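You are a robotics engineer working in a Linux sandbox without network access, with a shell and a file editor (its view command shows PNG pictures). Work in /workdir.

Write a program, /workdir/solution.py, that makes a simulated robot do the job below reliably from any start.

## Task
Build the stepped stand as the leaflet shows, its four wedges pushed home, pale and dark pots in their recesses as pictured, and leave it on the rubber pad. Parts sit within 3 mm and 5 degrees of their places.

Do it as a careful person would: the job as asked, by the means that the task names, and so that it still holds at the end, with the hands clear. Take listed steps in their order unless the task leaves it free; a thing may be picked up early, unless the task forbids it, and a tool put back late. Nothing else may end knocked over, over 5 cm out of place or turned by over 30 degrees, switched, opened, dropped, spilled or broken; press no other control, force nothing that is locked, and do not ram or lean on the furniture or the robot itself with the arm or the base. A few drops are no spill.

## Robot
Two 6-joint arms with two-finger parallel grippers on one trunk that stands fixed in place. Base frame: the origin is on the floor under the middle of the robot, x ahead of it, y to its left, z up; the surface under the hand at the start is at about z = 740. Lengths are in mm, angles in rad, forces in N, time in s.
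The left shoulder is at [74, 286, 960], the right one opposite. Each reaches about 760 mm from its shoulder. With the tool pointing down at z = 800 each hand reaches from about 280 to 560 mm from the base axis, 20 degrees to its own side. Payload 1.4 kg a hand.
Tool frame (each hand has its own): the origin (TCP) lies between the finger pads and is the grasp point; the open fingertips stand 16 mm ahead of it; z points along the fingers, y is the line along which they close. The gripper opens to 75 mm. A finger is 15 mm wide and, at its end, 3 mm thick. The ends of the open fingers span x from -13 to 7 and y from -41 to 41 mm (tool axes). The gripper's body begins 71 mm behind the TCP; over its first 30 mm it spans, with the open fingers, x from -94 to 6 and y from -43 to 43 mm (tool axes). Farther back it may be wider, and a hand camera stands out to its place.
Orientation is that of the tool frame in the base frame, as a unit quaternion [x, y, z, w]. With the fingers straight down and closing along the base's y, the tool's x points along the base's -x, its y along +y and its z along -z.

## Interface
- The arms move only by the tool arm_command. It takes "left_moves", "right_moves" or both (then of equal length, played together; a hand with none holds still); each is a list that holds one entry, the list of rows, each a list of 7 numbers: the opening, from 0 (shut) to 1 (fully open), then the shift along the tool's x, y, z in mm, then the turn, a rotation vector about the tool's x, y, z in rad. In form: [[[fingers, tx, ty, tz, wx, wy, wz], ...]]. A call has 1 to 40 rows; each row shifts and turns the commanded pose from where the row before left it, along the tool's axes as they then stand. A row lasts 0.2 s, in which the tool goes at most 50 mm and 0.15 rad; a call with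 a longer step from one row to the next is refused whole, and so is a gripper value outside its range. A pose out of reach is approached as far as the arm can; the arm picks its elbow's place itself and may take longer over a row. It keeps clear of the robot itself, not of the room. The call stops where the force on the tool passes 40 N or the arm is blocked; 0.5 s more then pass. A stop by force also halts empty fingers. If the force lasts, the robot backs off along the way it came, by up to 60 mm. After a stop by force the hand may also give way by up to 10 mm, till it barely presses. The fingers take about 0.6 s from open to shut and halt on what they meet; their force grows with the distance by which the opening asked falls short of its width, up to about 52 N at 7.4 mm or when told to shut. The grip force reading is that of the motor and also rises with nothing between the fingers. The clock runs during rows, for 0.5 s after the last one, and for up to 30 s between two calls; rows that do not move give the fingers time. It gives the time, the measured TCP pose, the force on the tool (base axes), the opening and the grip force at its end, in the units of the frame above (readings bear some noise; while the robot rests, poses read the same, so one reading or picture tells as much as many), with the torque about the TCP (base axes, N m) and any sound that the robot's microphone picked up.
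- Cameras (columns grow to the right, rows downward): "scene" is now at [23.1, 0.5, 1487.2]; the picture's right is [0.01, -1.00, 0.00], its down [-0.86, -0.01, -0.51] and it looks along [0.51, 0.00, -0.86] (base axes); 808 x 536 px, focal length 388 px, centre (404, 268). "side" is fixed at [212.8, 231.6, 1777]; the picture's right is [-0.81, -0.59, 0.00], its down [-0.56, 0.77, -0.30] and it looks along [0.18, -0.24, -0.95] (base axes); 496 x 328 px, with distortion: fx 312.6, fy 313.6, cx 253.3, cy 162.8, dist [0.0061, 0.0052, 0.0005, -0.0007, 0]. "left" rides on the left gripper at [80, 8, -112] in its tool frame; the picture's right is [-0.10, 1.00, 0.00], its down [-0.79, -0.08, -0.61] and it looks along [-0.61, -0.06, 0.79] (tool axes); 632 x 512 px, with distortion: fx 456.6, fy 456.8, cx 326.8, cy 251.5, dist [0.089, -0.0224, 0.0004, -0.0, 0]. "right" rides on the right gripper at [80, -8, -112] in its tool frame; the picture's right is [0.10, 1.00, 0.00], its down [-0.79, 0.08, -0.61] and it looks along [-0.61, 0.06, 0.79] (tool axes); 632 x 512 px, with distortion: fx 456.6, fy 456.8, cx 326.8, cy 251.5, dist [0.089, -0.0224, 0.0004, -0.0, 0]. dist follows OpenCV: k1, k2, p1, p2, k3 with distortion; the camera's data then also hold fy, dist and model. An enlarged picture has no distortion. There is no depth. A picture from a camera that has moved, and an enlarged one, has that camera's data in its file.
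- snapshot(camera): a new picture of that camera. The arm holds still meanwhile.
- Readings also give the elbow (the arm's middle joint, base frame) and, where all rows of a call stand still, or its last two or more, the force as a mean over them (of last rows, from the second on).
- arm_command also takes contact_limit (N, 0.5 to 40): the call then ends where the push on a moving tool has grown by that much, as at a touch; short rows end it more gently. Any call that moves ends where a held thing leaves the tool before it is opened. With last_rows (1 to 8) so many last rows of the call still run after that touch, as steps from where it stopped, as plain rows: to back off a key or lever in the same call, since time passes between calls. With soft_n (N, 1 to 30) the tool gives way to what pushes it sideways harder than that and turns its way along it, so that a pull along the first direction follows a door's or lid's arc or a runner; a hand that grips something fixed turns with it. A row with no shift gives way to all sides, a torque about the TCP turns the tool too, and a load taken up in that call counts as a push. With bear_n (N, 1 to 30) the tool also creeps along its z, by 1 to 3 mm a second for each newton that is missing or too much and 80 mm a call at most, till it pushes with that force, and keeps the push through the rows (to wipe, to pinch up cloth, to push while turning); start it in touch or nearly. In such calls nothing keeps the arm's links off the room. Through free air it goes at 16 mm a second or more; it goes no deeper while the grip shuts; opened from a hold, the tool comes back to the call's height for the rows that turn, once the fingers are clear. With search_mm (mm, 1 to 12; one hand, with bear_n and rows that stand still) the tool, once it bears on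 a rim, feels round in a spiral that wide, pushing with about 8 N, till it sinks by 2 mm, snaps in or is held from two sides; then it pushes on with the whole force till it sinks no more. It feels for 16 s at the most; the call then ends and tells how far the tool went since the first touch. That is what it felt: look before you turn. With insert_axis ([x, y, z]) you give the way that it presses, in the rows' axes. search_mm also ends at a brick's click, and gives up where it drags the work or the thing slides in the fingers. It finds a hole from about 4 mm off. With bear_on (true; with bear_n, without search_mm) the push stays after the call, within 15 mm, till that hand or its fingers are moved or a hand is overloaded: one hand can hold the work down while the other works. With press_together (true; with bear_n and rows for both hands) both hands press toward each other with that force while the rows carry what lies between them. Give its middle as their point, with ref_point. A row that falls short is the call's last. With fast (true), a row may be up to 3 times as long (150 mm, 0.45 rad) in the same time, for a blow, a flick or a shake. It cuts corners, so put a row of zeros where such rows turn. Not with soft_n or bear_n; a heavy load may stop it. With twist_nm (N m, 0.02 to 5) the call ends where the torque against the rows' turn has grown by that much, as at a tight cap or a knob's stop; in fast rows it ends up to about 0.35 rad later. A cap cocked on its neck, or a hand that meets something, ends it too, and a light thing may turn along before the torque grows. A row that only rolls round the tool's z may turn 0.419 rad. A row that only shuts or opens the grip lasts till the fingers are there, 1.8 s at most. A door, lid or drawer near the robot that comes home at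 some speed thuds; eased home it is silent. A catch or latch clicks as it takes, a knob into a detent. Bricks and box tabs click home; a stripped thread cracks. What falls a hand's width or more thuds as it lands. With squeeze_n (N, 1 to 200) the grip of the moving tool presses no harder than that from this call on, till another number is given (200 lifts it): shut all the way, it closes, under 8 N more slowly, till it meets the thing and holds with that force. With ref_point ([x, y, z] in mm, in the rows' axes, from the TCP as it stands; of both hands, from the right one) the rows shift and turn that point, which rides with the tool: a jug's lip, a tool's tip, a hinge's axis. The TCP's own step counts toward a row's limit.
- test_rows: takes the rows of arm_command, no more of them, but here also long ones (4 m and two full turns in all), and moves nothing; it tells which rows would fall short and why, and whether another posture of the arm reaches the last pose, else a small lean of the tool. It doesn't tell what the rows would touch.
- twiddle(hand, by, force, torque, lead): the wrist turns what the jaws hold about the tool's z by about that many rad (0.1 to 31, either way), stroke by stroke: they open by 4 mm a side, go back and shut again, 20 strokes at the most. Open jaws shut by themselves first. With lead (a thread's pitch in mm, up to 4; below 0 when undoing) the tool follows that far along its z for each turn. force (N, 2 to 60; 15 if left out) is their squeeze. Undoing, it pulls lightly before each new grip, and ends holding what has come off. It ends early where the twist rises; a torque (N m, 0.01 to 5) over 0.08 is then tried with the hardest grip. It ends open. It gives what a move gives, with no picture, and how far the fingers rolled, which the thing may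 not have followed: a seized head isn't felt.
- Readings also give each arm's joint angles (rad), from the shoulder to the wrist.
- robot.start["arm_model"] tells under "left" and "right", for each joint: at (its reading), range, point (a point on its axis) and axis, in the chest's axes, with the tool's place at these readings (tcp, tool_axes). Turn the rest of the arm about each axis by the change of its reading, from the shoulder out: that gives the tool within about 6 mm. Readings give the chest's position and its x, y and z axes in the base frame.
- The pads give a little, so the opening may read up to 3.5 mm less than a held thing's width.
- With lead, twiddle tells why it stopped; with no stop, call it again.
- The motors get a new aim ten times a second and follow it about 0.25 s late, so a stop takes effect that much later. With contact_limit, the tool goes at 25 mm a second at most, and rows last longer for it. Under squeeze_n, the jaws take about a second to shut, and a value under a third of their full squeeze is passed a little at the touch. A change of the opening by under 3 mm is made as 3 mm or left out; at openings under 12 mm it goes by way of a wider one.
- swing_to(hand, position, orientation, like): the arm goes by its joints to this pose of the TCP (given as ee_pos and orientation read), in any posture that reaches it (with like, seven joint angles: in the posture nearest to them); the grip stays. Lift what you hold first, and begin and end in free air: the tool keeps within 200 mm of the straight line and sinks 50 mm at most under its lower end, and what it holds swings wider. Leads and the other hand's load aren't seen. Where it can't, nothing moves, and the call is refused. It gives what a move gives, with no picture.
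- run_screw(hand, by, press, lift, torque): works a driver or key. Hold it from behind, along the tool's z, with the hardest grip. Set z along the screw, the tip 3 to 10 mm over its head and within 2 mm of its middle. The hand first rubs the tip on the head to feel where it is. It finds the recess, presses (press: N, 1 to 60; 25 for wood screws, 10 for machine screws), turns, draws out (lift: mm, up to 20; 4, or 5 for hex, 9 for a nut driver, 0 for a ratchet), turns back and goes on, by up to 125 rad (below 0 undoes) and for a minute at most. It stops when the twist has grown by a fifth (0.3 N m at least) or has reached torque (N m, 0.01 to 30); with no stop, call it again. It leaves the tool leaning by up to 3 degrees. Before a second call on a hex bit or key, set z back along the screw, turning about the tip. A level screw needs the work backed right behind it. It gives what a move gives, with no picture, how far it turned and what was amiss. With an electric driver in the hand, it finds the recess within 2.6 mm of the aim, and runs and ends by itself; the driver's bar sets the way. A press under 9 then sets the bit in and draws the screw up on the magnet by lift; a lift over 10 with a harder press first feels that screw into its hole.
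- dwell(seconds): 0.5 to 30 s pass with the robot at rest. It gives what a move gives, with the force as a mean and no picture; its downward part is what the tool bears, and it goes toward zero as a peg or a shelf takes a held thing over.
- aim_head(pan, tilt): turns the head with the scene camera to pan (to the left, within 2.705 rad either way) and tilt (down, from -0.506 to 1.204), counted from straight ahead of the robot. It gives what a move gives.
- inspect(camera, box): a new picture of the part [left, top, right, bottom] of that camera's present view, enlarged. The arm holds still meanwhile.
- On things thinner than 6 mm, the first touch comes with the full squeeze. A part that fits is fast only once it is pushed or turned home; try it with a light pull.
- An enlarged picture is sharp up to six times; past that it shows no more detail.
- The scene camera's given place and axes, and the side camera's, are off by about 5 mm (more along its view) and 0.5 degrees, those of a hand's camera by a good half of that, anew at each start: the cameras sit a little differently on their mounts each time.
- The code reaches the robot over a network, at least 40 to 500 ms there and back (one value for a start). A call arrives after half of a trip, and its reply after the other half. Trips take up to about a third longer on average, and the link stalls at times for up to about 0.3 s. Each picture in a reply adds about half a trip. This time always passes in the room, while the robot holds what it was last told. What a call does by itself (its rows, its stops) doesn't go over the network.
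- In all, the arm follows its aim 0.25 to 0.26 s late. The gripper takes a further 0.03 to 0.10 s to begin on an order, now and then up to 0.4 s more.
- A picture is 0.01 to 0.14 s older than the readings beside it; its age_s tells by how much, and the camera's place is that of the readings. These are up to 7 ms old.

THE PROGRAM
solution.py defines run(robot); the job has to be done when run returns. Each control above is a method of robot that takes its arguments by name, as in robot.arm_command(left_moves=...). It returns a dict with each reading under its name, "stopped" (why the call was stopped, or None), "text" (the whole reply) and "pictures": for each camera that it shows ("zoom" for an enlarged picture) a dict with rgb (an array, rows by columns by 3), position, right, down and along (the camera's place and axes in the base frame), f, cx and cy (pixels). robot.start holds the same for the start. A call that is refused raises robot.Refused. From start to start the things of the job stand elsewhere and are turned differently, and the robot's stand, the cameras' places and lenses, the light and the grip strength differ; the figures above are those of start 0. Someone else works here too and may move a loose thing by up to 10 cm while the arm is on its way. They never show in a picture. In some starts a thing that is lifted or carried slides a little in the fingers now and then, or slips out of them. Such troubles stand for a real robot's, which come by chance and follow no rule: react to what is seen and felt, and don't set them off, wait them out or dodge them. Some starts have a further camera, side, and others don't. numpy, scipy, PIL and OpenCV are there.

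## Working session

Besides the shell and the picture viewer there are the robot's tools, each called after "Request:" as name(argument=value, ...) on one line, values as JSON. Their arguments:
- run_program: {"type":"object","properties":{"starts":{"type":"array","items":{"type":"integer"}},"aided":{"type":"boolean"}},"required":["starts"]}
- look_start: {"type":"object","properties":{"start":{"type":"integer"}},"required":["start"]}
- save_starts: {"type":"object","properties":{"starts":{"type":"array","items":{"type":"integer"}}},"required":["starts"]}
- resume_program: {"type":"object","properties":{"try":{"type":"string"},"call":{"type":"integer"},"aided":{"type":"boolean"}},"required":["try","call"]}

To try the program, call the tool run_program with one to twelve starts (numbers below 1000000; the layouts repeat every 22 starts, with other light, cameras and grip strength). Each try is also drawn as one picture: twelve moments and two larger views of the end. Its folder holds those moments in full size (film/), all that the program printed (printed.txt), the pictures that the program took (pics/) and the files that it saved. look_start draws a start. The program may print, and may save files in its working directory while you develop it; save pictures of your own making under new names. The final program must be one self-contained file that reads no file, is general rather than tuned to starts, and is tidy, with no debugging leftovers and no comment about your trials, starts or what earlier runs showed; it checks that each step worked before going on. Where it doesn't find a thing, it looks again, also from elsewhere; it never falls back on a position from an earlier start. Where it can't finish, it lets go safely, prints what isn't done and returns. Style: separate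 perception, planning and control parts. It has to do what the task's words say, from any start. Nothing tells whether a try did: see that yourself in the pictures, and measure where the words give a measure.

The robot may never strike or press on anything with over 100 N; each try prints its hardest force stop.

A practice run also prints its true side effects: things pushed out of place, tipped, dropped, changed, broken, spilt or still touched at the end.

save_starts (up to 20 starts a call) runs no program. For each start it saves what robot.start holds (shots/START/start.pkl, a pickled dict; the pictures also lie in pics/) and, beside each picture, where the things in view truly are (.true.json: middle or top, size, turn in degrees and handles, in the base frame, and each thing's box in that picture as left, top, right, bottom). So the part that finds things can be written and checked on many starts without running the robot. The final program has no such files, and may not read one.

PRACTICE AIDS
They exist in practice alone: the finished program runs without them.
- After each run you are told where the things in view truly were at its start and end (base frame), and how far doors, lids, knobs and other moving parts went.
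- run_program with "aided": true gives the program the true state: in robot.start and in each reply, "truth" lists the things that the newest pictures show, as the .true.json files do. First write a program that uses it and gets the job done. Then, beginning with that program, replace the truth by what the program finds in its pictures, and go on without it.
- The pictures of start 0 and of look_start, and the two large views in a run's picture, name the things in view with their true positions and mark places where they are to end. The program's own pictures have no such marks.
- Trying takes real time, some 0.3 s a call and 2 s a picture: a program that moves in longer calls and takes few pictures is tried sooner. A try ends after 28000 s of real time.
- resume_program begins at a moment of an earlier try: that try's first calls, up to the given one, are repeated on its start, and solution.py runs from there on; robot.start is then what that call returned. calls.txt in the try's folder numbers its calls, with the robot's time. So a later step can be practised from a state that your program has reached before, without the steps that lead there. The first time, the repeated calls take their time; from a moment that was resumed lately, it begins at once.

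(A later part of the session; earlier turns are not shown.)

Request:
run_program(starts=[131,153,175,135,207,202], aided=true)

```text
start 131: the program ran to its end; ended at 2120 s after 1249 calls; force stops 0; side effects: none; picture: runs/069_start131/film.png
truly, at the start (base frame, mm): rubber pad top [465.0, -50.0, 744.0], turned -90.0 degrees; stepped side board middle [449.0, -229.0, 847.0], turned 0.0 degrees; stepped side board middle [449.0, -281.0, 847.0], turned 0.0 degrees; tenoned stretcher middle [616.0, 210.0, 746.0], turned -83.0 degrees; tenoned stretcher middle [679.0, 215.0, 746.0], turned -90.0 degrees; wedge middle [620.0, -309.0, 765.0], turned 0.0 degrees; wedge middle [620.0, -343.0, 765.0], turned 0.0 degrees; wedge middle [620.0, -377.0, 765.0], turned 0.0 degrees; wedge middle [620.0, -411.0, 765.0], turned 0.0 degrees; step shelf middle [355.0, 218.0, 745.0], turned -89.0 degrees; pale little pot middle [350.0, -331.0, 768.0], turned 83.0 degrees; dark little pot middle [382.0, -437.0, 768.0], turned -177.0 degrees; step shelf middle [432.0, 222.0, 745.0], turned -90.0 degrees; dark little pot middle [427.0, -347.0, 768.0], turned -118.0 degrees; pale little pot middle [465.0, -441.0, 768.0], turned -66.0 degrees; step shelf middle [530.0, 221.0, 745.0], turned -92.0 degrees
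truly, at the end (base frame, mm): rubber pad top [465.0, -50.0, 744.0], turned -90.0 degrees; stepped side board middle [449.0, -151.0, 846.0], turned 1.0 degrees; stepped side board middle [446.0, 21.0, 846.0], turned 1.0 degrees; tenoned stretcher middle [507.0, -64.0, 772.0], turned -89.0 degrees; tenoned stretcher middle [383.0, -66.0, 772.0], turned -89.0 degrees; wedge middle [385.0, -166.0, 778.0], turned 90.0 degrees; wedge middle [381.0, 34.0, 777.0], turned -88.0 degrees; wedge middle [509.0, -164.0, 778.0], turned -89.0 degrees; wedge middle [506.0, 36.0, 779.0], turned -87.0 degrees; step shelf middle [373.0, -66.0, 807.0], turned -89.0 degrees; pale little pot middle [373.0, -26.0, 835.0], turned 91.0 degrees; dark little pot middle [435.0, -25.0, 867.0], turned -179.0 degrees; step shelf middle [436.0, -65.0, 839.0], turned -89.0 degrees; dark little pot middle [375.0, -106.0, 835.0], turned -89.0 degrees; pale little pot middle [437.0, -105.0, 867.0], turned 1.0 degrees; step shelf middle [497.0, -65.0, 871.0], turned -89.0 degrees
The stand is built.

start 153: the program ran to its end; ended at 2149 s after 1373 calls; force stops 0; side effects: none; picture: runs/069_start153/film.png
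truly, at the start (base frame, mm): rubber pad top [465.0, -50.0, 744.0], turned -90.0 degrees; stepped side board middle [449.0, -229.0, 847.0], turned 0.0 degrees; stepped side board middle [449.0, -281.0, 847.0], turned 0.0 degrees; tenoned stretcher middle [616.0, 210.0, 746.0], turned -83.0 degrees; tenoned stretcher middle [679.0, 215.0, 746.0], turned -90.0 degrees; wedge middle [620.0, -309.0, 765.0], turned 0.0 degrees; wedge middle [620.0, -343.0, 765.0], turned 0.0 degrees; wedge middle [620.0, -377.0, 765.0], turned 0.0 degrees; wedge middle [620.0, -411.0, 765.0], turned 0.0 degrees; step shelf middle [355.0, 218.0, 745.0], turned -89.0 degrees; pale little pot middle [350.0, -331.0, 768.0], turned 83.0 degrees; dark little pot middle [382.0, -437.0, 768.0], turned -177.0 degrees; step shelf middle [432.0, 222.0, 745.0], turned -90.0 degrees; dark little pot middle [427.0, -347.0, 768.0], turned -118.0 degrees; pale little pot middle [465.0, -441.0, 768.0], turned -66.0 degrees; step shelf middle [530.0, 221.0, 745.0], turned -92.0 degrees
truly, at the end (base frame, mm): rubber pad top [465.0, -50.0, 744.0], turned -90.0 degrees; stepped side board middle [450.0, -157.0, 846.0], turned 2.0 degrees; stepped side board middle [444.0, 15.0, 847.0], turned 2.0 degrees; tenoned stretcher middle [507.0, -69.0, 772.0], turned -88.0 degrees; tenoned stretcher middle [383.0, -73.0, 772.0], turned -88.0 degrees; wedge middle [386.0, -173.0, 778.0], turned 91.0 degrees; wedge middle [379.0, 26.0, 778.0], turned -88.0 degrees; wedge middle [510.0, -169.0, 779.0], turned -88.0 degrees; wedge middle [504.0, 31.0, 778.0], turned -87.0 degrees; step shelf middle [373.0, -74.0, 807.0], turned -88.0 degrees; pale little pot middle [372.0, -34.0, 835.0], turned 92.0 degrees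; dark little pot middle [433.0, -32.0, 867.0], turned -88.0 degrees; step shelf middle [434.0, -72.0, 839.0], turned -88.0 degrees; dark little pot middle [375.0, -114.0, 835.0], turned -88.0 degrees; pale little pot middle [435.0, -111.0, 867.0], turned 2.0 degrees; step shelf middle [496.0, -70.0, 871.0], turned -88.0 degrees
The stand is built.

start 175: the program ran to its end; ended at 317 s after 187 calls; force stops 0; side effects: none; picture: runs/069_start175/film.png
truly, at the start (base frame, mm): rubber pad top [465.0, -50.0, 744.0], turned -90.0 degrees; stepped side board middle [450.0, -229.0, 847.0], turned 0.0 degrees; stepped side board middle [450.0, -281.0, 847.0], turned 0.0 degrees; tenoned stretcher middle [615.0, 210.0, 746.0], turned -83.0 degrees; tenoned stretcher middle [679.0, 215.0, 746.0], turned -90.0 degrees; wedge middle [620.0, -309.0, 765.0], turned 0.0 degrees; wedge middle [620.0, -343.0, 765.0], turned 0.0 degrees; wedge middle [620.0, -377.0, 765.0], turned 0.0 degrees; wedge middle [620.0, -411.0, 765.0], turned 0.0 degrees; step shelf middle [355.0, 218.0, 745.0], turned -89.0 degrees; pale little pot middle [350.0, -331.0, 768.0], turned 83.0 degrees; dark little pot middle [382.0, -437.0, 768.0], turned -177.0 degrees; step shelf middle [432.0, 222.0, 745.0], turned -90.0 degrees; dark little pot middle [427.0, -347.0, 768.0], turned -118.0 degrees; pale little pot middle [466.0, -441.0, 768.0], turned -66.0 degrees; step shelf middle [530.0, 221.0, 745.0], turned -92.0 degrees
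truly, at the end (base frame, mm): rubber pad top [465.0, -50.0, 744.0], turned -90.0 degrees; stepped side board middle [447.0, -154.0, 847.0], turned 0.0 degrees; stepped side board middle [450.0, -281.0, 847.0], turned 0.0 degrees; tenoned stretcher middle [506.0, -69.0, 763.0], turned -90.0 degrees; tenoned stretcher middle [679.0, 215.0, 746.0], turned -90.0 degrees; wedge middle [620.0, -309.0, 765.0], turned 0.0 degrees; wedge middle [620.0, -343.0, 765.0], turned 0.0 degrees; wedge middle [620.0, -377.0, 765.0], turned 0.0 degrees; wedge middle [620.0, -411.0, 765.0], turned 0.0 degrees; step shelf middle [355.0, 218.0, 745.0], turned -89.0 degrees; pale little pot middle [350.0, -331.0, 768.0], turned 83.0 degrees; dark little pot middle [382.0, -437.0, 768.0], turned -177.0 degrees; step shelf middle [432.0, 222.0, 745.0], turned -90.0 degrees; dark little pot middle [427.0, -347.0, 768.0], turned -118.0 degrees; pale little pot middle [466.0, -441.0, 768.0], turned -66.0 degrees; step shelf middle [516.0, 223.0, 745.0], turned -93.0 degrees
Stopped: the stretcher can't be taken. Not done: the stretchers, the second board, the wedges, the shelves, the sign, the pots, the last check.

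start 135: the program ran to its end; ended at 1833 s after 1167 calls; force stops 0; side effects: none; picture: runs/069_start135/film.png
truly, at the start (base frame, mm): rubber pad top [315.0, -100.0, 744.0], turned -90.0 degrees; stepped side board middle [299.0, -279.0, 847.0], turned 0.0 degrees; stepped side board middle [299.0, -331.0, 847.0], turned 0.0 degrees; tenoned stretcher middle [468.0, 171.0, 746.0], turned -89.0 degrees; tenoned stretcher middle [570.0, 92.0, 746.0], turned -90.0 degrees; wedge middle [470.0, -359.0, 765.0], turned 0.0 degrees; wedge middle [470.0, -393.0, 765.0], turned 0.0 degrees; wedge middle [470.0, -427.0, 765.0], turned 0.0 degrees; wedge middle [470.0, -461.0, 765.0], turned 0.0 degrees; step shelf middle [210.0, 168.0, 745.0], turned -89.0 degrees; pale little pot middle [278.0, -419.0, 768.0], turned -81.0 degrees; dark little pot middle [204.0, -498.0, 768.0], turned 30.0 degrees; step shelf middle [303.0, 163.0, 745.0], turned -94.0 degrees; dark little pot middle [383.0, -411.0, 768.0], turned 62.0 degrees; pale little pot middle [380.0, -509.0, 768.0], turned 32.0 degrees; step shelf middle [391.0, 162.0, 745.0], turned -90.0 degrees
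truly, at the end (base frame, mm): stepped side board middle [304.0, -213.0, 846.0], turned 2.0 degrees; stepped side board middle [297.0, -42.0, 847.0], turned 2.0 degrees; tenoned stretcher middle [360.0, -125.0, 772.0], turned -88.0 degrees; tenoned stretcher middle [236.0, -129.0, 772.0], turned -88.0 degrees; wedge middle [239.0, -229.0, 778.0], turned 91.0 degrees; wedge middle [233.0, -29.0, 777.0], turned -88.0 degrees; wedge middle [363.0, -225.0, 778.0], turned -88.0 degrees; wedge middle [357.0, -25.0, 778.0], turned -87.0 degrees; step shelf middle [350.0, -126.0, 871.0], turned -88.0 degrees; pale little pot middle [224.0, -89.0, 835.0], turned -88.0 degrees; dark little pot middle [352.0, -166.0, 899.0], turned -179.0 degrees; step shelf middle [226.0, -129.0, 807.0], turned -88.0 degrees; dark little pot middle [227.0, -169.0, 835.0], turned 93.0 degrees; pale little pot middle [349.0, -86.0, 899.0], turned 91.0 degrees; step shelf middle [287.0, -128.0, 839.0], turned -88.0 degrees; pale little pot middle [289.0, -168.0, 867.0], turned 93.0 degrees
The stand is built.

start 207: the program ran to its end; ended at 1735 s after 1042 calls; force stops 0; side effects: none; picture: runs/069_start207/film.png
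truly, at the start (base frame, mm): rubber pad top [365.0, -50.0, 744.0], turned -90.0 degrees; stepped side board middle [350.0, -229.0, 847.0], turned 0.0 degrees; stepped side board middle [350.0, -281.0, 847.0], turned 0.0 degrees; tenoned stretcher middle [518.0, 220.0, 746.0], turned -89.0 degrees; tenoned stretcher middle [587.0, 159.0, 746.0], turned -87.0 degrees; wedge middle [520.0, -309.0, 765.0], turned 0.0 degrees; wedge middle [520.0, -343.0, 765.0], turned 0.0 degrees; wedge middle [520.0, -377.0, 765.0], turned 0.0 degrees; wedge middle [520.0, -411.0, 765.0], turned 0.0 degrees; step shelf middle [277.0, 212.0, 745.0], turned -90.0 degrees; pale little pot middle [331.0, -331.0, 768.0], turned -9.0 degrees; dark little pot middle [239.0, -341.0, 768.0], turned -83.0 degrees; step shelf middle [358.0, 210.0, 745.0], turned -87.0 degrees; dark little pot middle [587.0, -359.0, 768.0], turned -89.0 degrees; pale little pot middle [408.0, -434.0, 768.0], turned 117.0 degrees; step shelf middle [442.0, 223.0, 745.0], turned -89.0 degrees
truly, at the end (base frame, mm): rubber pad top [365.0, -50.0, 744.0], turned -90.0 degrees; stepped side board middle [360.0, -158.0, 846.0], turned 2.0 degrees; stepped side board middle [353.0, 13.0, 846.0], turned 2.0 degrees; tenoned stretcher middle [416.0, -70.0, 772.0], turned -88.0 degrees; tenoned stretcher middle [292.0, -75.0, 772.0], turned -88.0 degrees; wedge middle [296.0, -175.0, 778.0], turned 92.0 degrees; wedge middle [288.0, 25.0, 778.0], turned -87.0 degrees; wedge middle [420.0, -170.0, 778.0], turned -88.0 degrees; wedge middle [412.0, 30.0, 777.0], turned -87.0 degrees; step shelf middle [283.0, -75.0, 807.0], turned -88.0 degrees; pale little pot middle [281.0, -35.0, 835.0], turned 3.0 degrees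; dark little pot middle [285.0, -115.0, 835.0], turned 2.0 degrees; step shelf middle [406.0, -71.0, 871.0], turned -88.0 degrees; dark little pot middle [343.0, -33.0, 867.0], turned -88.0 degrees; pale little pot middle [404.0, -30.0, 899.0], turned -179.0 degrees; step shelf middle [344.0, -73.0, 839.0], turned -88.0 degrees
The stand is built.

start 202: the program ran to its end; ended at 2223 s after 1223 calls; force stops 0; side effects: none; picture: runs/069_start202/film.png
truly, at the start (base frame, mm): rubber pad top [415.0, 0.0, 744.0], turned -90.0 degrees; stepped side board middle [400.0, -179.0, 847.0], turned 0.0 degrees; stepped side board middle [400.0, -231.0, 847.0], turned 0.0 degrees; tenoned stretcher middle [576.0, 254.0, 746.0], turned -89.0 degrees; tenoned stretcher middle [626.0, 274.0, 746.0], turned -90.0 degrees; wedge middle [570.0, -259.0, 765.0], turned 0.0 degrees; wedge middle [570.0, -293.0, 765.0], turned 0.0 degrees; wedge middle [570.0, -327.0, 765.0], turned 0.0 degrees; wedge middle [570.0, -361.0, 765.0], turned 0.0 degrees; step shelf middle [313.0, 268.0, 745.0], turned -90.0 degrees; pale little pot middle [377.0, -361.0, 768.0], turned 75.0 degrees; dark little pot middle [287.0, -316.0, 768.0], turned 53.0 degrees; step shelf middle [409.0, 265.0, 745.0], turned -93.0 degrees; dark little pot middle [582.0, -157.0, 768.0], turned -27.0 degrees; pale little pot middle [710.0, -237.0, 768.0], turned -124.0 degrees; step shelf middle [498.0, 277.0, 745.0], turned -89.0 degrees
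truly, at the end (base frame, mm): rubber pad top [415.0, 0.0, 744.0], turned -90.0 degrees; stepped side board middle [405.0, -108.0, 846.0], turned 2.0 degrees; stepped side board middle [400.0, 64.0, 847.0], turned 2.0 degrees; tenoned stretcher middle [462.0, -20.0, 772.0], turned -88.0 degrees; tenoned stretcher middle [338.0, -24.0, 772.0], turned -88.0 degrees; wedge middle [342.0, -124.0, 779.0], turned 92.0 degrees; wedge middle [335.0, 76.0, 777.0], turned -88.0 degrees; wedge middle [465.0, -120.0, 777.0], turned -88.0 degrees; wedge middle [458.0, 80.0, 779.0], turned -86.0 degrees; step shelf middle [328.0, -25.0, 807.0], turned -88.0 degrees; pale little pot middle [328.0, 14.0, 835.0], turned 92.0 degrees; dark little pot middle [388.0, 17.0, 867.0], turned 92.0 degrees; step shelf middle [391.0, -23.0, 839.0], turned -88.0 degrees; dark little pot middle [453.0, -60.0, 899.0], turned -88.0 degrees; pale little pot middle [450.0, 19.0, 899.0], turned -87.0 degrees; step shelf middle [452.0, -21.0, 871.0], turned -88.0 degrees
The stand is built.
```

```bash
cd /workdir; cut -c1-210 runs/069_start175/log.txt | tail -70; cat src/i_scout.py | sed -n 175,369p
```

```text
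[181 305s] > choose left stretcher   
[181 305s]   chose None 0.0s
[181 305s] > choose left stretcher   
[181 305s]   chose None 0.0s
[181 305s] > choose left stretcher   
[181 305s]   chose None 0.0s
[181 305s] > choose left stretcher   
[181 305s]   chose None 0.0s
[181 305s] > choose left stretcher   
[181 305s]   chose None 0.0s
[181 305s] > choose left stretcher   
[181 305s]   chose None 0.0s
[181 305s] > choose left stretcher   
[181 305s]   chose None 0.0s
[181 305s] > choose left stretcher   
[181 305s]   chose None 0.0s
[181 305s] > choose left stretcher   
[181 305s]   chose None 0.0s
[181 305s] > choose left stretcher   
[181 305s]   chose None 0.0s
[181 305s] > choose left stretcher   
[181 305s]   chose None 0.0s
[181 305s] > choose left stretcher   
[181 305s]   chose None 0.0s
[181 305s] > choose left stretcher   
[181 305s]   chose None 0.0s
[181 305s] > choose left stretcher   
[181 305s]   chose None 0.0s
[181 305s] NOTE TROUBLE the stretcher can't be taken
[181 305s] Traceback (most recent call last):
  File "solution.py", line 2970, in _job_run
    try: self.attempt(*step)
  File "solution.py", line 2828, in attempt
    raise mishap
  File "solution.py", line 2824, in attempt
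    return step(*arguments)
  File "solution.py", line 2482, in stretcher
    part = self.porter.fetch(arm, self.world.loose(STRETCHER), stretcher_grasps(), later)
  File "solution.py", line 2292, in fetch
    raise Trouble("the %s can't be taken" % part.name)
<run_path>.Trouble: the stretcher can't be taken
[181 305s] > give_up  
[182 308s]   r 1 at [ 467.3 -147.6  847.8] miss [ 0.5  2.  -3. ] F [-1.1 -1.   4.2] o 11.50
[182 308s] > let_go right
[183 309s]   r 2 at [ 467.5 -148.4  848. ] miss [-0.2  0.8 -0.2] F [0.3 0.4 0.2] o 11.50
[184 310s]   r 1 at [ 467.4 -148.5  847.6] miss [-0.1  0.9  0.2] F [0.7 0.1 0.6] o 29.70
[185 312s]   r 7 at [ 467.1 -150.2  890.9] miss [0.3 1.7 1.8] F [-0.5  1.  -0.6] o 29.70
[185 312s] > route 
[185 312s]   route [[467.0, -150.0, 901.0], [290.0, -396.0, 1015.0]] 0.0s
[186 317s]   r 17 at [ 290.3 -396.9 1014.4] miss [-0.3  1.1  0.6] F [ 0.5  0.  -0.5] o 29.70
[187 317s] END pad [464.1 -45.7 744. ] [0.  0.  0.4]
[187 317s] END table [464.1 -45.7 744. ] [0.  0.  0.4]
[187 317s] END rack [ 451.  -250.8  740. ] [-0.   0.   0.4]
[187 317s] END sign holder [639.7 -44.6 740. ] [ 0.  -0.   0.3]
[187 317s] END leaflet [726.7  54.8 740. ] [-0.  -0.   3.3]
[187 317s] END board [ 450.3 -276.8  745. ] [-0.1  0.   0.2]
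[187 317s] END board [ 447.1 -152.2  745.1] [-1.3 -0.1 -0.1]
[187 317s] END shelf [352.4 222.  740. ] [ 0.  -0.   1.1]
[187 317s] END shelf [429.8 226.  740. ] [ 0.  -0.   0.4]
[187 317s] END shelf [513.6 226.3 740. ] [ 0.  -0.  -2.2]
[187 317s] END stretcher [677.1 220.7 746. ] [ 0.  -0.   0.2]
[187 317s] END stretcher [505.8 -64.  764.1] [-5.5 -0.4  0.1]
[187 317s] END pot [ 428.2 -342.8  740. ] [  0.   -0.  -27.5]
[187 317s] END pot [ 351.5 -327.5  740. ] [ 0.   0.  -6.8]
[187 317s] END pot [ 383.9 -432.7  740. ] [-0.   0.   2.7]
[187 317s] END pot [ 467.  -436.1  740. ] [-0.   0.  24.9]
[187 317s] END pot [ 553.9 -421.8  740. ] [-0.   0.  22.9]
[187 317s] END pot [ 720.3 -361.4  740. ] [  0.   -0.  -31.2]
[187 317s] END sign [640.  -44.5 745. ] [ 0.  -0.5  0.3]
[187 317s] cpu 54
                body = max(bodies, key=lambda body: self.eyes.fit(views, [body], [body]).support()[1])
                part.parent, part.local, part.doubt = body.parent, body.local, body.doubt
                self.world.parts.append(part)
            return bool(bodies)

        table, reach = self.world.around(*WORK_AREA), 130 + part.shape.high.max()
        for low, high in np.clip([part.T[:2, 3] - reach, part.T[:2, 3] + reach], *table), table:
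            if self.seek(low, high, search):
                return True
        return False

    def find(self, part):
        """Makes sure of a part's place; if it has gone from there, of the flat parts that it may have pushed, too."""
        eyes, world = self.eyes, self.world
        part.doubt, part.surprise = resting_doubt(part.shape, part.T), along(spread((4, 12, 0.1), (0.1, 0.1, 4)), part.T)
        if eyes.check([part], least=0.65):
            return
        near = [b for b in world.loose(STRETCHER, SHELF) if b is not part and not b.parent and overlap(b, part) > -40]
        missing = [part] + [b for b in near if eyes.misses(eyes.scene_view(corners_of([b])), b)]
        world.parts = [b for b in world.parts if b not in missing]
        try:
            for body in missing:
                if not self.track_down(body):
                    raise Lost(body)
        finally:
            world.parts += [b for b in missing if b not in world.parts]


# ---------------------------------------------------------------- getting hold of parts

class Porter:
    """Brings a part into a hand the way it is needed, by a detour where it lies awkwardly."""

    def __init__(self, hands, frame, scout):
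        self.hands, self.frame, self.scout = hands, frame, scout
        self.rig, self.world = hands.rig, hands.world

    def fetch(self, arm, parts, grasps, later, ignore=(), doubt=ON_TABLE):
        """Picks up one of some like parts with a grasp that suits its later poses; where there is no such grasp, first
        moves the part to where there is."""
        hands = self.hands
        if arm.held:
            return arm.held
        parts = [b for b in parts if b.parent] or [b for b in parts if not fallen(b.T)] or parts
        part = self.easiest(arm, parts, grasps, later, ignore)
        if not (part.parent or self.stand_up(part)):
            raise Trouble("the %s can't be stood up" % part.name)
        flat = part.shape in (STRETCHER, SHELF)
        for _ in range(5 * flat):
            if self.spannable(part.T, arm, part, grasps, later) or not self.shift(arm, part, grasps, later):
                break
            if arm is self.rig.right:
                hands.make_way()
        for _ in range(3):
            grasp = part is not self.rig.right.held and hands.choose(arm, part, grasps, later, ignore)
            if grasp:
                hands.take(arm, part, grasp, doubt)
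                hands.lift(arm, 25)
                return part
            if not flat:
                self.pass_on(arm, part, grasps, later, ignore, doubt)
        raise Trouble("the %s can't be taken" % part.name)

    def spannable(self, T, arm, part, grasps, later, ignore=()):
        """The grasp for a flat part at a pose, unless that is at the very end of the reach."""
        return self.choose_at(T, arm, part, grasps, later, ignore, least=AMPLE_SLACK)

    def shift(self, arm, part, *needs):
        """Rakes a flat part nearer, or drags a shelf away from the trunk, to where a hand can span it; without the room
        for that, rakes the parts before it closer together. Tells whether it moved anything."""
        ways = itertools.product([*range(-200, -10, 10), *range(20, 80, 10)], (0, 25, 70, 120))
        for way, aside in sorted(ways, key=lambda way: abs(way[0]) + 2 * way[1]):
            extra = X * math.copysign(12, way)
            if self.slide(part, extra + (way, aside, 0), lambda T: self.spannable(T @ pose(-extra), arm, part, *needs)):
                return True
        before = [other for other in self.world.loose(STRETCHER, SHELF) if other.T[0, 3] < part.T[0, 3]]
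        return self.spannable(shifted(part.T, -60 * X), arm, part, *needs, [self.world.pad, *before]) \
            and any(self.slide(other, X * way, lambda T: self.room_at(other, T, 8))
                    for other in sorted(before, key=lambda b: -b.T[0, 3]) for way in range(-45, -10, 5))

    def slide(self, part, way, suits):
        """The left hand slides a flat part over the table, if the way is free and its end suits; tells if it did."""
        arm, part.T = self.rig.left, part.T if part.T[0, 0] > 0 else part.T @ part.shape.symmetries[1]
        goal = part.T @ pose(way)
        means = presses(part.shape) + (rakes(part.shape) * int(way[1] == 0) if way[0] < 0 else rim_grasps(part.shape))
        free = (way[0] > 0 or goal[0, 3] > self.world.pad.at(PAD.low)[0]) and self.room_at(part, goal, 4) \
            and all(self.room_at(part, part.T @ pose(share * way), 1) for share in (0.25, 0.5, 0.75))
        grasp = free and suits(goal) and self.hands.choose(arm, part, means, [shifted(goal, 3 * Z)], turnable=False)
        if grasp:
            self.hands.slide(arm, part, grasp, goal)
        return bool(grasp)

    def room_at(self, part, T, room):
        others = [b for b in self.world.things() + self.world.fences[:1] if b is not part and b.shape is not TABLE]
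        return Obstacles(others).clearance([(part.shape, T, 0)], room) >= room

    def easiest(self, arm, parts, grasps, later, ignore):
        """Of like parts, the one that is best taken next."""
        def rank(part):
            grasp = self.hands.choose(arm, part, grasps, later, ignore)
            if grasp:
                return grasp.merit
            return -60 if self.hands.choose(arm, part, grasps, (), ignore) else -100 - part.T[0, 3]

        return max(parts, key=rank) if len(parts) > 1 else parts[0]

    def free_places(self, part, side=-1):
        """Where there is room on the table at one side of the pad, the nearest place first."""
        places = [self.world.pad.T @ pose((x, side * y, TABLE_Z - PAD_Z))
                  for x in range(-100, 240, 30) for y in range(190, 400, 30)]
        places = [T for T in places if self.room_at(part, T, 22)]
        return sorted(places, key=lambda T: np.linalg.norm(T[:3, 3] - part.T[:3, 3]))

    def spots(self, part, taker):
        """Where a part may be set down for a new grip."""
        if part.shape is not WEDGE:
            return self.free_places(part)
        spots = [self.frame.stretchers[index].T @ pose((0, y, 6), rot(Z * math.radians(turn)))
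                 for index, y, turn in ((1, 0, 0), (0, 0, 90), (0, 40, -30), (0, 0, 0))]
        return spots[taker is self.rig.right:]

    def choose_at(self, spot, arm, part, *needs, **options):
        """The grasp that a hand would choose if a part were at a spot."""
        holder, start, part.parent, part.local = part.parent, part.local, None, spot
        grasp = self.hands.choose(arm, part, *needs, **options)
        part.parent, part.local = holder, start
        return grasp

    def nearer_arms(self, part):
        return self.rig.arms[::1 if part.T[1, 3] > self.world.pad.T[1, 3] + 60 else -1]

    def pass_on(self, taker, part, grasps, later, ignore, doubt):
        """Sets a part down where a hand can take it the way it is needed."""
        hands = self.hands
        giver = self.rig.right if self.rig.right.held else self.nearer_arms(part)[0]
        self.hands.make_way()
        for spot in self.spots(part, taker):
            second = self.choose_at(spot, taker, part, grasps, later, ignore)
            if second and giver.held:
                first = hands.planner(giver, ignore).ease([hands.tool_for(giver, T) for T in above(spot)])
            else:
                first = second and hands.choose(giver, part, wedge_grasps() if part.shape is WEDGE else grasps,
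                                                above(spot), ignore)
            if first:
                break
        else:
            raise Trouble("the %s can't be brought to its place" % part.name)
        if not giver.held:
            hands.take(giver, part, first, doubt)
            hands.lift(giver, 25)
        hands.set_down(giver, spot)
        hands.park(giver)
        self.scout.find(part)

    def ways_up(self, part):
        """Each hand, grasp, spot and last tip for standing a fallen part up; then those for laying it where that can be
        done. A pot rights itself from its foot's edge."""
        grasps, usual = fallen_grasps(part.shape), pot_grasps() if part.shape is POT else wedge_grasps()
        turns = [pose(R=rot(Z * k * math.pi / 6)) for k in range(12)]
        tips = [np.eye(4)] + [turned(np.eye(4), Y * math.radians(25), X * 17)] * (part.shape is POT)
        bearers = self.world.of(RACK) + self.frame.stretchers if part.shape is WEDGE else []
        tops = [b.T @ pose(Z * b.shape.high[2]) for b in bearers]
        side = max(lying(part.shape), key=lambda T: np.abs(T[2, :3]) @ np.abs(part.T[2, :3]))

        def stands(start, means, place):
            for tip, turn in itertools.product(tips, turns):
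                grasp = self.choose_at(start, arm, part, means, above(place @ turn @ tip))
                if grasp and self.choose_at(place @ turn, arm, part, usual):
                    return grasp, place @ turn, tip

        for at_once, arm in itertools.product((True, False), self.nearer_arms(part)):
            means = [grasp for grasp in grasps if self.hands.choose(arm, part, [grasp])]
            for place in (tops[1:] + self.free_places(part, arm.sign)[::2] + tops[:1]) * bool(means):
                if at_once:
                    way = stands(part.T, means, place)
                    if way:
                        yield arm, self.hands.choose(arm, part, [way[0]], above(way[1] @ way[2])), *way[1:]
                    continue
                for spot in (place @ turn @ side for turn in turns[3:10]):
                    grasp = self.hands.choose(arm, part, means, above(spot))
                    if grasp and stands(spot, grasps, place):
                        yield arm, grasp, spot

    def stand_up(self, part):
        """Stands a part up if it has fallen and there is room to take it; tells whether it stands."""
        for _ in range(3):
            way = fallen(part.T) and next(self.ways_up(part), None)
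            if not way:
                break
            arm, grasp, *spot = way
            self.hands.take(arm, part, grasp, resting_doubt(part.shape, part.T))
            self.hands.lift(arm, 25)
            self.hands.set_down(arm, *spot)
            self.hands.park(arm)
        return not fallen(part.T)
```

```bash
cd /workdir && grep -v "choose left\|chose None" runs/069_start175/log.txt | awk -F'[][ ]' '$2>=140 && $2<=181' | cut -c1-190 | head -90; ls runs/069_start175/state_*
```

```text
[141 237s]   fit 90 0.4s 344/0.87 959/0.84 | hand 394/0.92 d[-0.5 -0.3  0.2] [-0.  -0.   0.1]; stretcher 394/0.92 d[-0. -0. -0.] [ 0. -0. -0.]; board 257/0.79 d[ 0. -0. -0.] [-0. -0.  0.]
[141 237s]   fit 91 0.5s 344/0.87 960/0.84 | hand 395/0.92 d[-0.6 -0.3  0.3] [-0.  -0.1  0.1]; stretcher 395/0.92 d[-0.  0. -0.] [-0.   0.1 -0. ]; board 257/0.80 d[0.1 0.  0. ] [-0.  -0.1  0
[141 237s]   took calm 90
[141 237s] NOTE line [ 0.8  0.  -0.1] -1.67
[142 240s]   l 6 at [506.2 -14.4 774.8] miss [ 0.  -2.5  0.2] F [-1.4  1.7 -0.6] o 31.10
[142 240s] NOTE drive 0.00 1.81 [-0.2 -0.   0. ] [0.  0.2 0.1] [-1.4  1.7 -0.6]
[143 242s]   l 6 at [506.4 -19.2 775.4] miss [-0.2 -1.2 -0.2] F [-1.2  0.8  0.2] o 31.10
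[143 242s] NOTE drive 0.00 6.59 [ 0.4 -0.  -0.1] [-0.2 -0.1 -0.1] [-1.2  0.8  0.2]
[144 244s]   l 6 at [506.  -23.4 775.2] miss [ 0.2 -1.7  0.4] F [-1.4  0.6  0.2] o 31.10
[144 244s] NOTE drive 0.00 10.81 [ 0.5 -0.  -0.7] [-0.2 -0.1 -0.3] [-1.4  0.6  0.2]
[145 246s]   l 6 at [506.6 -28.1 776.6] miss [-0.4 -1.2 -0.7] F [ 5.4 -1.9 -2.1] o 31.10
[145 246s] NOTE drive 0.00 15.62 [ 1.4 -0.   0.1] [-0.3  0.3 -0.4] [ 5.4 -1.9 -2.1]
[146 248s]   l 6 at [506.2 -28.4 775.8] miss [ 0.  -1.1  0.1] F [ 0.   0.  -0.4] o 31.10
[146 248s] NOTE drive 0.00 15.81 [ 0.6 -0.  -0.7] [-0.3  0.2 -0.3] [ 0.   0.  -0.4]
[147 250s]   l 5 at [507.3 -34.6 774.1] miss [-1.2  5.   0.7] F [ 0.8  1.1 -1. ] o 31.10
[147 250s] NOTE drive 3.00 22.04 [-0.1 -0.   0.1] [0.5 0.8 0.5] [ 0.8  1.1 -1. ]
[148 252s]   l 5 at [506.3 -34.9 774.5] miss [-0.9  5.4  1.1] F [ 1.9 -0.2 -2.2] o 31.10
[148 252s] NOTE drive 3.00 22.35 [ 0.1 -0.   0.4] [0.5 0.4 0. ] [ 1.9 -0.2 -2.2]
[149 254s]   l 5 at [506.8 -36.2 775. ] miss [-1.2  6.6  0.9] F [ 0.   0.9 -1.8] o 31.10
[149 254s] NOTE drive 3.60 23.66 [ 0.1 -0.   0.7] [0.4 0.3 0.2] [ 0.   0.9 -1.8]
[150 256s]   l 4 at [507.1 -34.4 775.7] miss [-0.9 -0.6  0.7] F [-1.3  0.4 -1. ] o 31.10
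[152 256s]   fit 92 0.4s 311/0.86 875/0.84 | hand 343/0.90 d[ 0.6 -1.4 -0.2] [-0.1 -0.2  0. ]; stretcher 343/0.90 d[-0.  0.  0.] [ 0.1  0.  -0. ]; board 269/0.80 d[-0.2 -0.  -0.2] [0. 0. 0.]
[152 256s]   fit 93 0.4s 312/0.86 876/0.84 | hand 344/0.90 d[ 0.7 -1.4 -0.2] [-0.  -0.2  0. ]; stretcher 344/0.90 d[-0.   0.1  0. ] [ 0.   0.4 -0. ]; board 269/0.80 d[-0.3 -0.1 -0.2] [ 0.   
[152 256s]   took calm 92
[152 256s] NOTE driven 21.45 [506.0, -47.0, 765.0] yaw -90.0 tilt 4 z [749.0, 780.0]; [679.0, 215.0, 746.0] yaw -90.0 tilt 0 z [740.0, 752.0];
[153 260s]   l 10 at [508.5 -57.4 777.9] miss [-2.2 -1.9 -0.6] F [ 0.8  0.6 -0.7] o 31.10
[155 260s]   fit 94 0.4s 272/0.86 672/0.86 | hand 297/0.90 d[ 1.8 -3.2 -1. ] [ 0.  -0.1  0. ]; stretcher 297/0.90 d[ 0.   0.1 -0. ] [0. 0. 0.]; board 268/0.79 d[-0.   0.  -0.1] [-0.  0.  0.]
[155 260s]   fit 95 0.4s 270/0.87 677/0.85 | hand 298/0.90 d[ 1.9 -3.  -0.9] [ 0.  -0.2  0.1]; stretcher 298/0.90 d[ 0.   0.1 -0.1] [0.  0.5 0. ]; board 268/0.79 d[-0.1  0.  -0.1] [-0.  0.  
[155 260s]   took calm 94
[155 260s] NOTE home 42.95 [ 0.8  0.6 -0.7]
[156 264s]   l 7 at [505.1 -56.  775. ] miss [ 1.1 -1.9 -2.2] F [-1.6  1.  -0.1] o 31.10
[158 264s]   fit 96 0.3s 269/0.87 676/0.86 | hand 296/0.90 d[0.1 0.5 0.3] [-0.1  0.   0. ]; stretcher 296/0.90 d[-0. -0. -0.] [ 0. -0. -0.]; board 266/0.79 d[-0.1  0.   0.1] [-0.   0.1 -0. ]
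[158 264s]   fit 97 0.4s 270/0.87 675/0.86 | hand 296/0.90 d[0.1 0.6 0.4] [-0.1  0.   0. ]; stretcher 296/0.90 d[-0.   0.1 -0.1] [-0.   0.4 -0. ]; board 266/0.80 d[-0.1  0.   0. ] [-0.   0.1
[158 264s]   took calm 96
[158 264s] NOTE lowered [ 59.2 -37.5  30.8] [-1.6  1.  -0.1]
[158 264s] > let_go left
[159 267s]   l 2 at [505.8 -55.3 774.5] miss [-0.2 -0.8  0.1] F [-0.5 -0.4 -1.4] o 31.10
[160 268s]   l 1 at [505.2 -56.2 773.9] miss [0.4 0.1 0.7] F [-2.5  0.9  0.2] o 45.80
[161 270s]   l 7 at [505.2 -55.7 818.5] miss [ 0.  -0.4  0.4] F [-0.2  0.  -0.3] o 45.80
[161 270s] > attempt  
[161 270s] STATE stretcher -64.50 step 5
[161 270s] > stretcher 
[161 270s] > hold right board
[161 270s] > review 
[162 270s]   fit 98 0.0s 0/0.00 | stretcher 0/0.00 d[0. 0. 0.] [0. 0. 0.]
[162 270s] > fetch left   
[162 270s] > easiest left    
[162 270s] > stand_up stretcher
[162 270s] > shift left stretcher  
[162 270s] NOTE TROUBLE the stretcher can't be taken
[162 270s] > recover 
[163 273s]   l 2 at [504.8 -55.4 818.6] miss [ 0.4 -0.3 -0.1] F [0.9 0.1 0.5] o 45.80
[164 275s]   l 3 at [504.5 -54.8 817.4] miss [ 0.3 -0.6  1.3] F [-1.1  1.  -0.6] o 45.80
[164 275s] > route 
[164 275s]   route [[300.0, 400.0, 1000.0]] 1.4s
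[165 282s]   l 24 at [ 299.9  400.6 1001. ] miss [ 0.1 -0.6 -1. ] F [-0.6  0.9  0.5] o 45.80
[165 282s] NOTE found None
[165 282s] > stand_up pot
[165 282s] > stand_up pot
[165 282s] > stand_up pot
[165 282s] > stand_up pot
[165 282s] > stand_up pot
[165 282s] > stand_up pot
[165 282s] > stretcher 
[165 282s] > hold right board
[165 282s] > review 
[166 282s]   fit 99 0.1s 297/0.86 | stretcher 297/0.86 d[-0.1 -0.1  0. ] [ 0.  -0.   0.1]
[166 282s] > fetch left   
[166 282s] > easiest left    
[166 282s] > stand_up stretcher
[166 282s] > shift left stretcher  
[166 282s] NOTE TROUBLE the stretcher can't be taken
[166 282s] > recover 
[167 285s]   l 2 at [ 299.5  400.3 1001. ] miss [ 0.4  0.3 -0. ] F [1.3 1.2 0.2] o 45.80
[168 286s]   l 3 at [ 299.6  400.5 1001. ] miss [-0.  -0.2 -0. ] F [ 0.4 -0.4 -0.2] o 45.80
[168 286s] NOTE found None
[168 286s] > stand_up pot
[168 286s] > stand_up pot
[168 286s] > stand_up pot
[168 286s] > stand_up pot
[168 286s] > stand_up pot
[168 286s] > stand_up pot
[168 286s] > stretcher 
[168 286s] > hold right board
[168 286s] > review 
[169 286s]   fit 100 0.1s 297/0.86 | stretcher 297/0.86 d[-0.1 -0.1  0. ] [ 0.  -0.   0.1]
[169 286s] > fetch left   
[169 286s] > easiest left    
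[169 286s] > stand_up stretcher
[169 286s] > shift left stretcher  
runs/069_start175/state_0.pkl
runs/069_start175/state_161.pkl
runs/069_start175/state_186.pkl
runs/069_start175/state_25.pkl
runs/069_start175/state_31.pkl
runs/069_start175/state_40.pkl
runs/069_start175/state_61.pkl
```

```bash
cd /workdir && grep -n "> slide\|> shift\|END\b" runs/069_start175/log.txt | head -5| cut -c1-160;  grep "> slide" runs/069_start131/log.txt runs/069_start153/log.txt | cut -c1-160; grep -n "def rakes" -B22 -A32 src/g_ways.py src/g_plan.py | cut -c1-170 | sed 's/^src\/g_[a-z]*.py//' ; grep -n "def slide" -A32 src/i_hands.py; cat tools/replay.py | head -50
```

```text
151:[62 111s] > shift left stretcher  
158:[62 111s] > slide left shelf  
185:[78 139s] > shift left stretcher  
190:[78 139s] > slide left stretcher  
344:[162 270s] > shift left stretcher  
runs/069_start131/log.txt:[58 102s] > slide left shelf  
runs/069_start131/log.txt:[70 124s] > slide left stretcher  
runs/069_start131/log.txt:[138 228s] > slide left stretcher  
runs/069_start131/log.txt:[831 1367s] > slide left shelf  
runs/069_start131/log.txt:[892 1475s] > slide left shelf  
runs/069_start153/log.txt:[61 99s] > slide left shelf  
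runs/069_start153/log.txt:[78 126s] > slide left stretcher  
runs/069_start153/log.txt:[144 215s] > slide left stretcher  
runs/069_start153/log.txt:[894 1378s] > slide left shelf  
-69-def fallen_grasps(shape):
-70-    """Across a pot or a wedge that lies on a side, the fingers slanting towards its foot by as much as need be; or along
-71-    a wedge that lies flat."""
-72-    def across(frame, point, width, spare, turns):
-73-        return [Grasp(point, sense * X, width, -sense * slant, merit=-0.1 * abs(slant - 45) - 0.4 * abs(turn),
-74-                      spare=spare, turn=turn, frame=frame)
-75-                for sense in (1, -1) for slant in range(-48, 75, 6) for turn in turns]
-76-
-77-    frames = [inv(T) for T in lying(shape)]
-78-    if shape is POT:
-79-        return across(frames[0], (37, 0, 14), 46, 16, (0, 14, -14, 26, -26))
-80-    return across(frames[0], (29, 0, 1.2), 18, 13, (0, 18, -18)) + across(frames[1], (29, 0, 5), 7, 14, (0, 18, -18)) \
-81-        + [Grasp((20, 0, 1.2), sense * Y, 40, lean, merit=-10, spare=12, frame=frames[0])
-82-           for sense in (1, -1) for lean in range(-12, 50, 6)]
-83-
-84-
-85-def rim_grasps(shape):
-86-    """The far rim of a shelf's recess."""
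-87-    return [Grasp((24.5, y, RECESS_Z + 0.7), -Y, 9, lean, merit=-0.2 * lean, spare=11)
-88-            for y in (RECESS_Y, -RECESS_Y) for lean in range(5, 40, 5) if shape is SHELF]
-89-
-90-
:91:def rakes(shape):
-92-    """The open fingertips behind a flat part, just over the table."""
-93-    height = shape.high[2] - shape.low[2]
-94-    return [Grasp((shape.high[0] + 10 + height * math.tan(math.radians(lean)), y, shape.low[2] + 3), X, 60, lean,
-95-                  merit=-0.2 * lean - 0.2 * abs(y)) for lean in range(20, 70, 5) for y in (0, 20, -20, 40, -40)]
-96-
-97-
-98-def presses(shape):
-99-    """The fingertips on top of a flat part."""
-100-    return [Grasp((0, 0, shape.high[2] + 1), X, 60, lean, merit=-30 - 0.2 * lean) for lean in range(20, 70, 5)]
-101-
-102-
-103-# ---------------------------------------------------------------- planning: how each part goes into its place
-104-
-105-class Joint:
-106-    """How a part goes into its place.
-107-
-108-    path: its pose at each depth; home: its last depth; way: its direction; point: what enters first.
-109-    across: the tight way; play, rock: the room, and the force with which it may be rocked, that way and the other.
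-110-    push: the forces to enter and to go home; aside: the side to keep to meanwhile; lee: a shift away from the rim.
-111-    enough: what may lack at home; overrun: how much deeper it can seem; tight: whether it resists from the mouth on;
-112-    tries: how often it is offered before the hand backs off."""
-113-
-114-    def __init__(self, path, home, across, play, point=(0, 0, 0), way=-Z, push=(0, 1.5), rock=None, aside=0.0, lee=0.0,
-115-                 enough=1.5, overrun=np.inf, tight=False, tries=None):
-116-        self.path, self.home, self.way, self.point = path, home, way, point
-117-        self.across, self.play, self.rock = across, play, rock
-118-        self.push, self.aside, self.lee = push, aside, lee
-119-        self.enough, self.overrun, self.tight = enough, overrun, tight
-120-        self.tries = tries or (4 if rock else 9)
-121-        self.entered = min(0.5 * home, 3.0 if tight else 6.0)
-122-
-123-    def tilt(self, turn, pivot):
92:    def slide(self, arm, part, grasp, T):
93-        """Moves a flat part over the table to a pose: pinched, pressed from above or with the fingertips behind it."""
94-        self.approach(arm, part, grasp, ON_TABLE)
95-        behind, over = grasp.point[[0, 2]] > part.shape.high[[0, 2]]
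96-        if over:
97-            arm.effort = -4 * Z, PINCH
98-        elif not behind:
99-            arm.set_fingers(0)
100-        arm.glide([shifted(T @ grasp.T, -8 * behind * T[:3, 0])], 0.25)
101-        arm.effort = None
102-        arm.set_fingers(grasp.opening)
103-        arm.glide([T @ grasp.T, shifted(T @ grasp.T, Z * HOVER)], 0.5)
104-        part.T, part.doubt = T, 2 * ON_TABLE
105-        self.sight(arm, part)
106-
107-    def take(self, arm, part, grasp, doubt=ON_TABLE):
108-        """Closes the fingers on a part."""
109-        self.approach(arm, part, grasp, doubt)
110-        arm.set_fingers(0)
111-        if not grasp.width - 4.5 < arm.opening < grasp.width + 3:
112-            arm.set_fingers(grasp.opening)
113-            arm.retreat(Z * HOVER)
114-            raise Trouble("the fingers have missed the %s" % part.name) if part.parent else Lost(part)
115-        arm.held, arm.grip_width, arm.grasp, arm.source = part, min(arm.opening, grasp.width), grasp, part.T
116-        part.attach(arm.tool)
117-        across = part.local[:3, :3] @ grasp.axis
118-        part.local = turned(part.local, np.cross(across, Y * np.sign(across[1])), PINCH)
119-        part.local = shifted(part.local, -Y * apply(part.local, grasp.point)[1])
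120-        part.surprise = hinged(along(spread((4, 0.5, 4), (1.2, 6, 1.2)), part.local), apply(inv(part.local), PINCH))
121-        part.doubt = spread(0.4, 0.6) + 0.02 * part.surprise
122-
123-    def seize(self, arm, part, grasps, doubt, later=(), ignore=()):
124-        """Takes a part by the best of some grasps, just as it stands."""
"""Feeds a run's recorded replies to the present code, from one of its saved states on."""
from dev import *
import os
class End(Exception): pass
class Replay:
    def __init__(s, run, call):
        s.dir='/workdir/runs/'+run; s.log=[]
        with open(s.dir+'/replies.pkl','rb') as f:
            while f.peek(1): s.log.append(pickle.load(f))
        files=sorted((p for p in glob.glob(s.dir+'/pics/*.png') if not os.path.basename(p).startswith('000')),key=lambda p:int(os.path.basename(p).split('_')[0]))
        for (n,name,r),p in zip([l for l in s.log if l[2]['pictures']][::-1],files[::-1]): r['file']=p
        s.log=[l for l in s.log if l[0]>call]; s.n=call; s.job=None; s.until=10**6
    def next(s,name):
        while s.log and s.log[0][0]<=s.until:
            if name=='arm_command' and s.log[0][1]!=name and s.last: return s.last
            s.n,kind,r=s.log.pop(0)
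            if not r['pictures']: s.last=r
            if kind==name:
                for p in r['pictures'].values(): p['rgb']=cv2.imread(r['file'])[...,::-1].copy()
                return r
            if not r['pictures']:
                for a in s.job.rig.arms: a.take_in(r)
        raise End()
    last=None
    class Refused(Exception): pass
    def arm_command(s,**k): return s.next('arm_command')
    def aim_head(s,**k): return s.next('aim_head')
    def snapshot(s,camera): return s.next(camera)
    def inspect(s,camera,box): return s.next(camera)
import builtins; builtins.TRUE=lambda w:''
def replay(run,call,until=10**6,verbose=True):
    Job.note=Hands.note=Frame.note=lambda self,*a:None
    r=Replay(run,call); r.until=until; r.job=job=load_state(r.dir+'/state_%d.pkl'%call,r)
    if verbose: Job.note=Hands.note=Frame.note=lambda self,*a:print(r.n,*[('%.2f'%v if isinstance(v,float) else v) for v in a])
    return job
def say(fit): print('  '+' '.join('%d/%.2f'%fit.support(view=v) for v in fit.views[:3]),'|','; '.join('%s %d/%.2f d%s %s'%(b.name,*fit.support(b),d[:3],np.degrees(d[3:])) for b,d in list(zip(fit.free,fit.state.reshape(-1,6)))[:3]))
np.set_printoptions(precision=1)
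```

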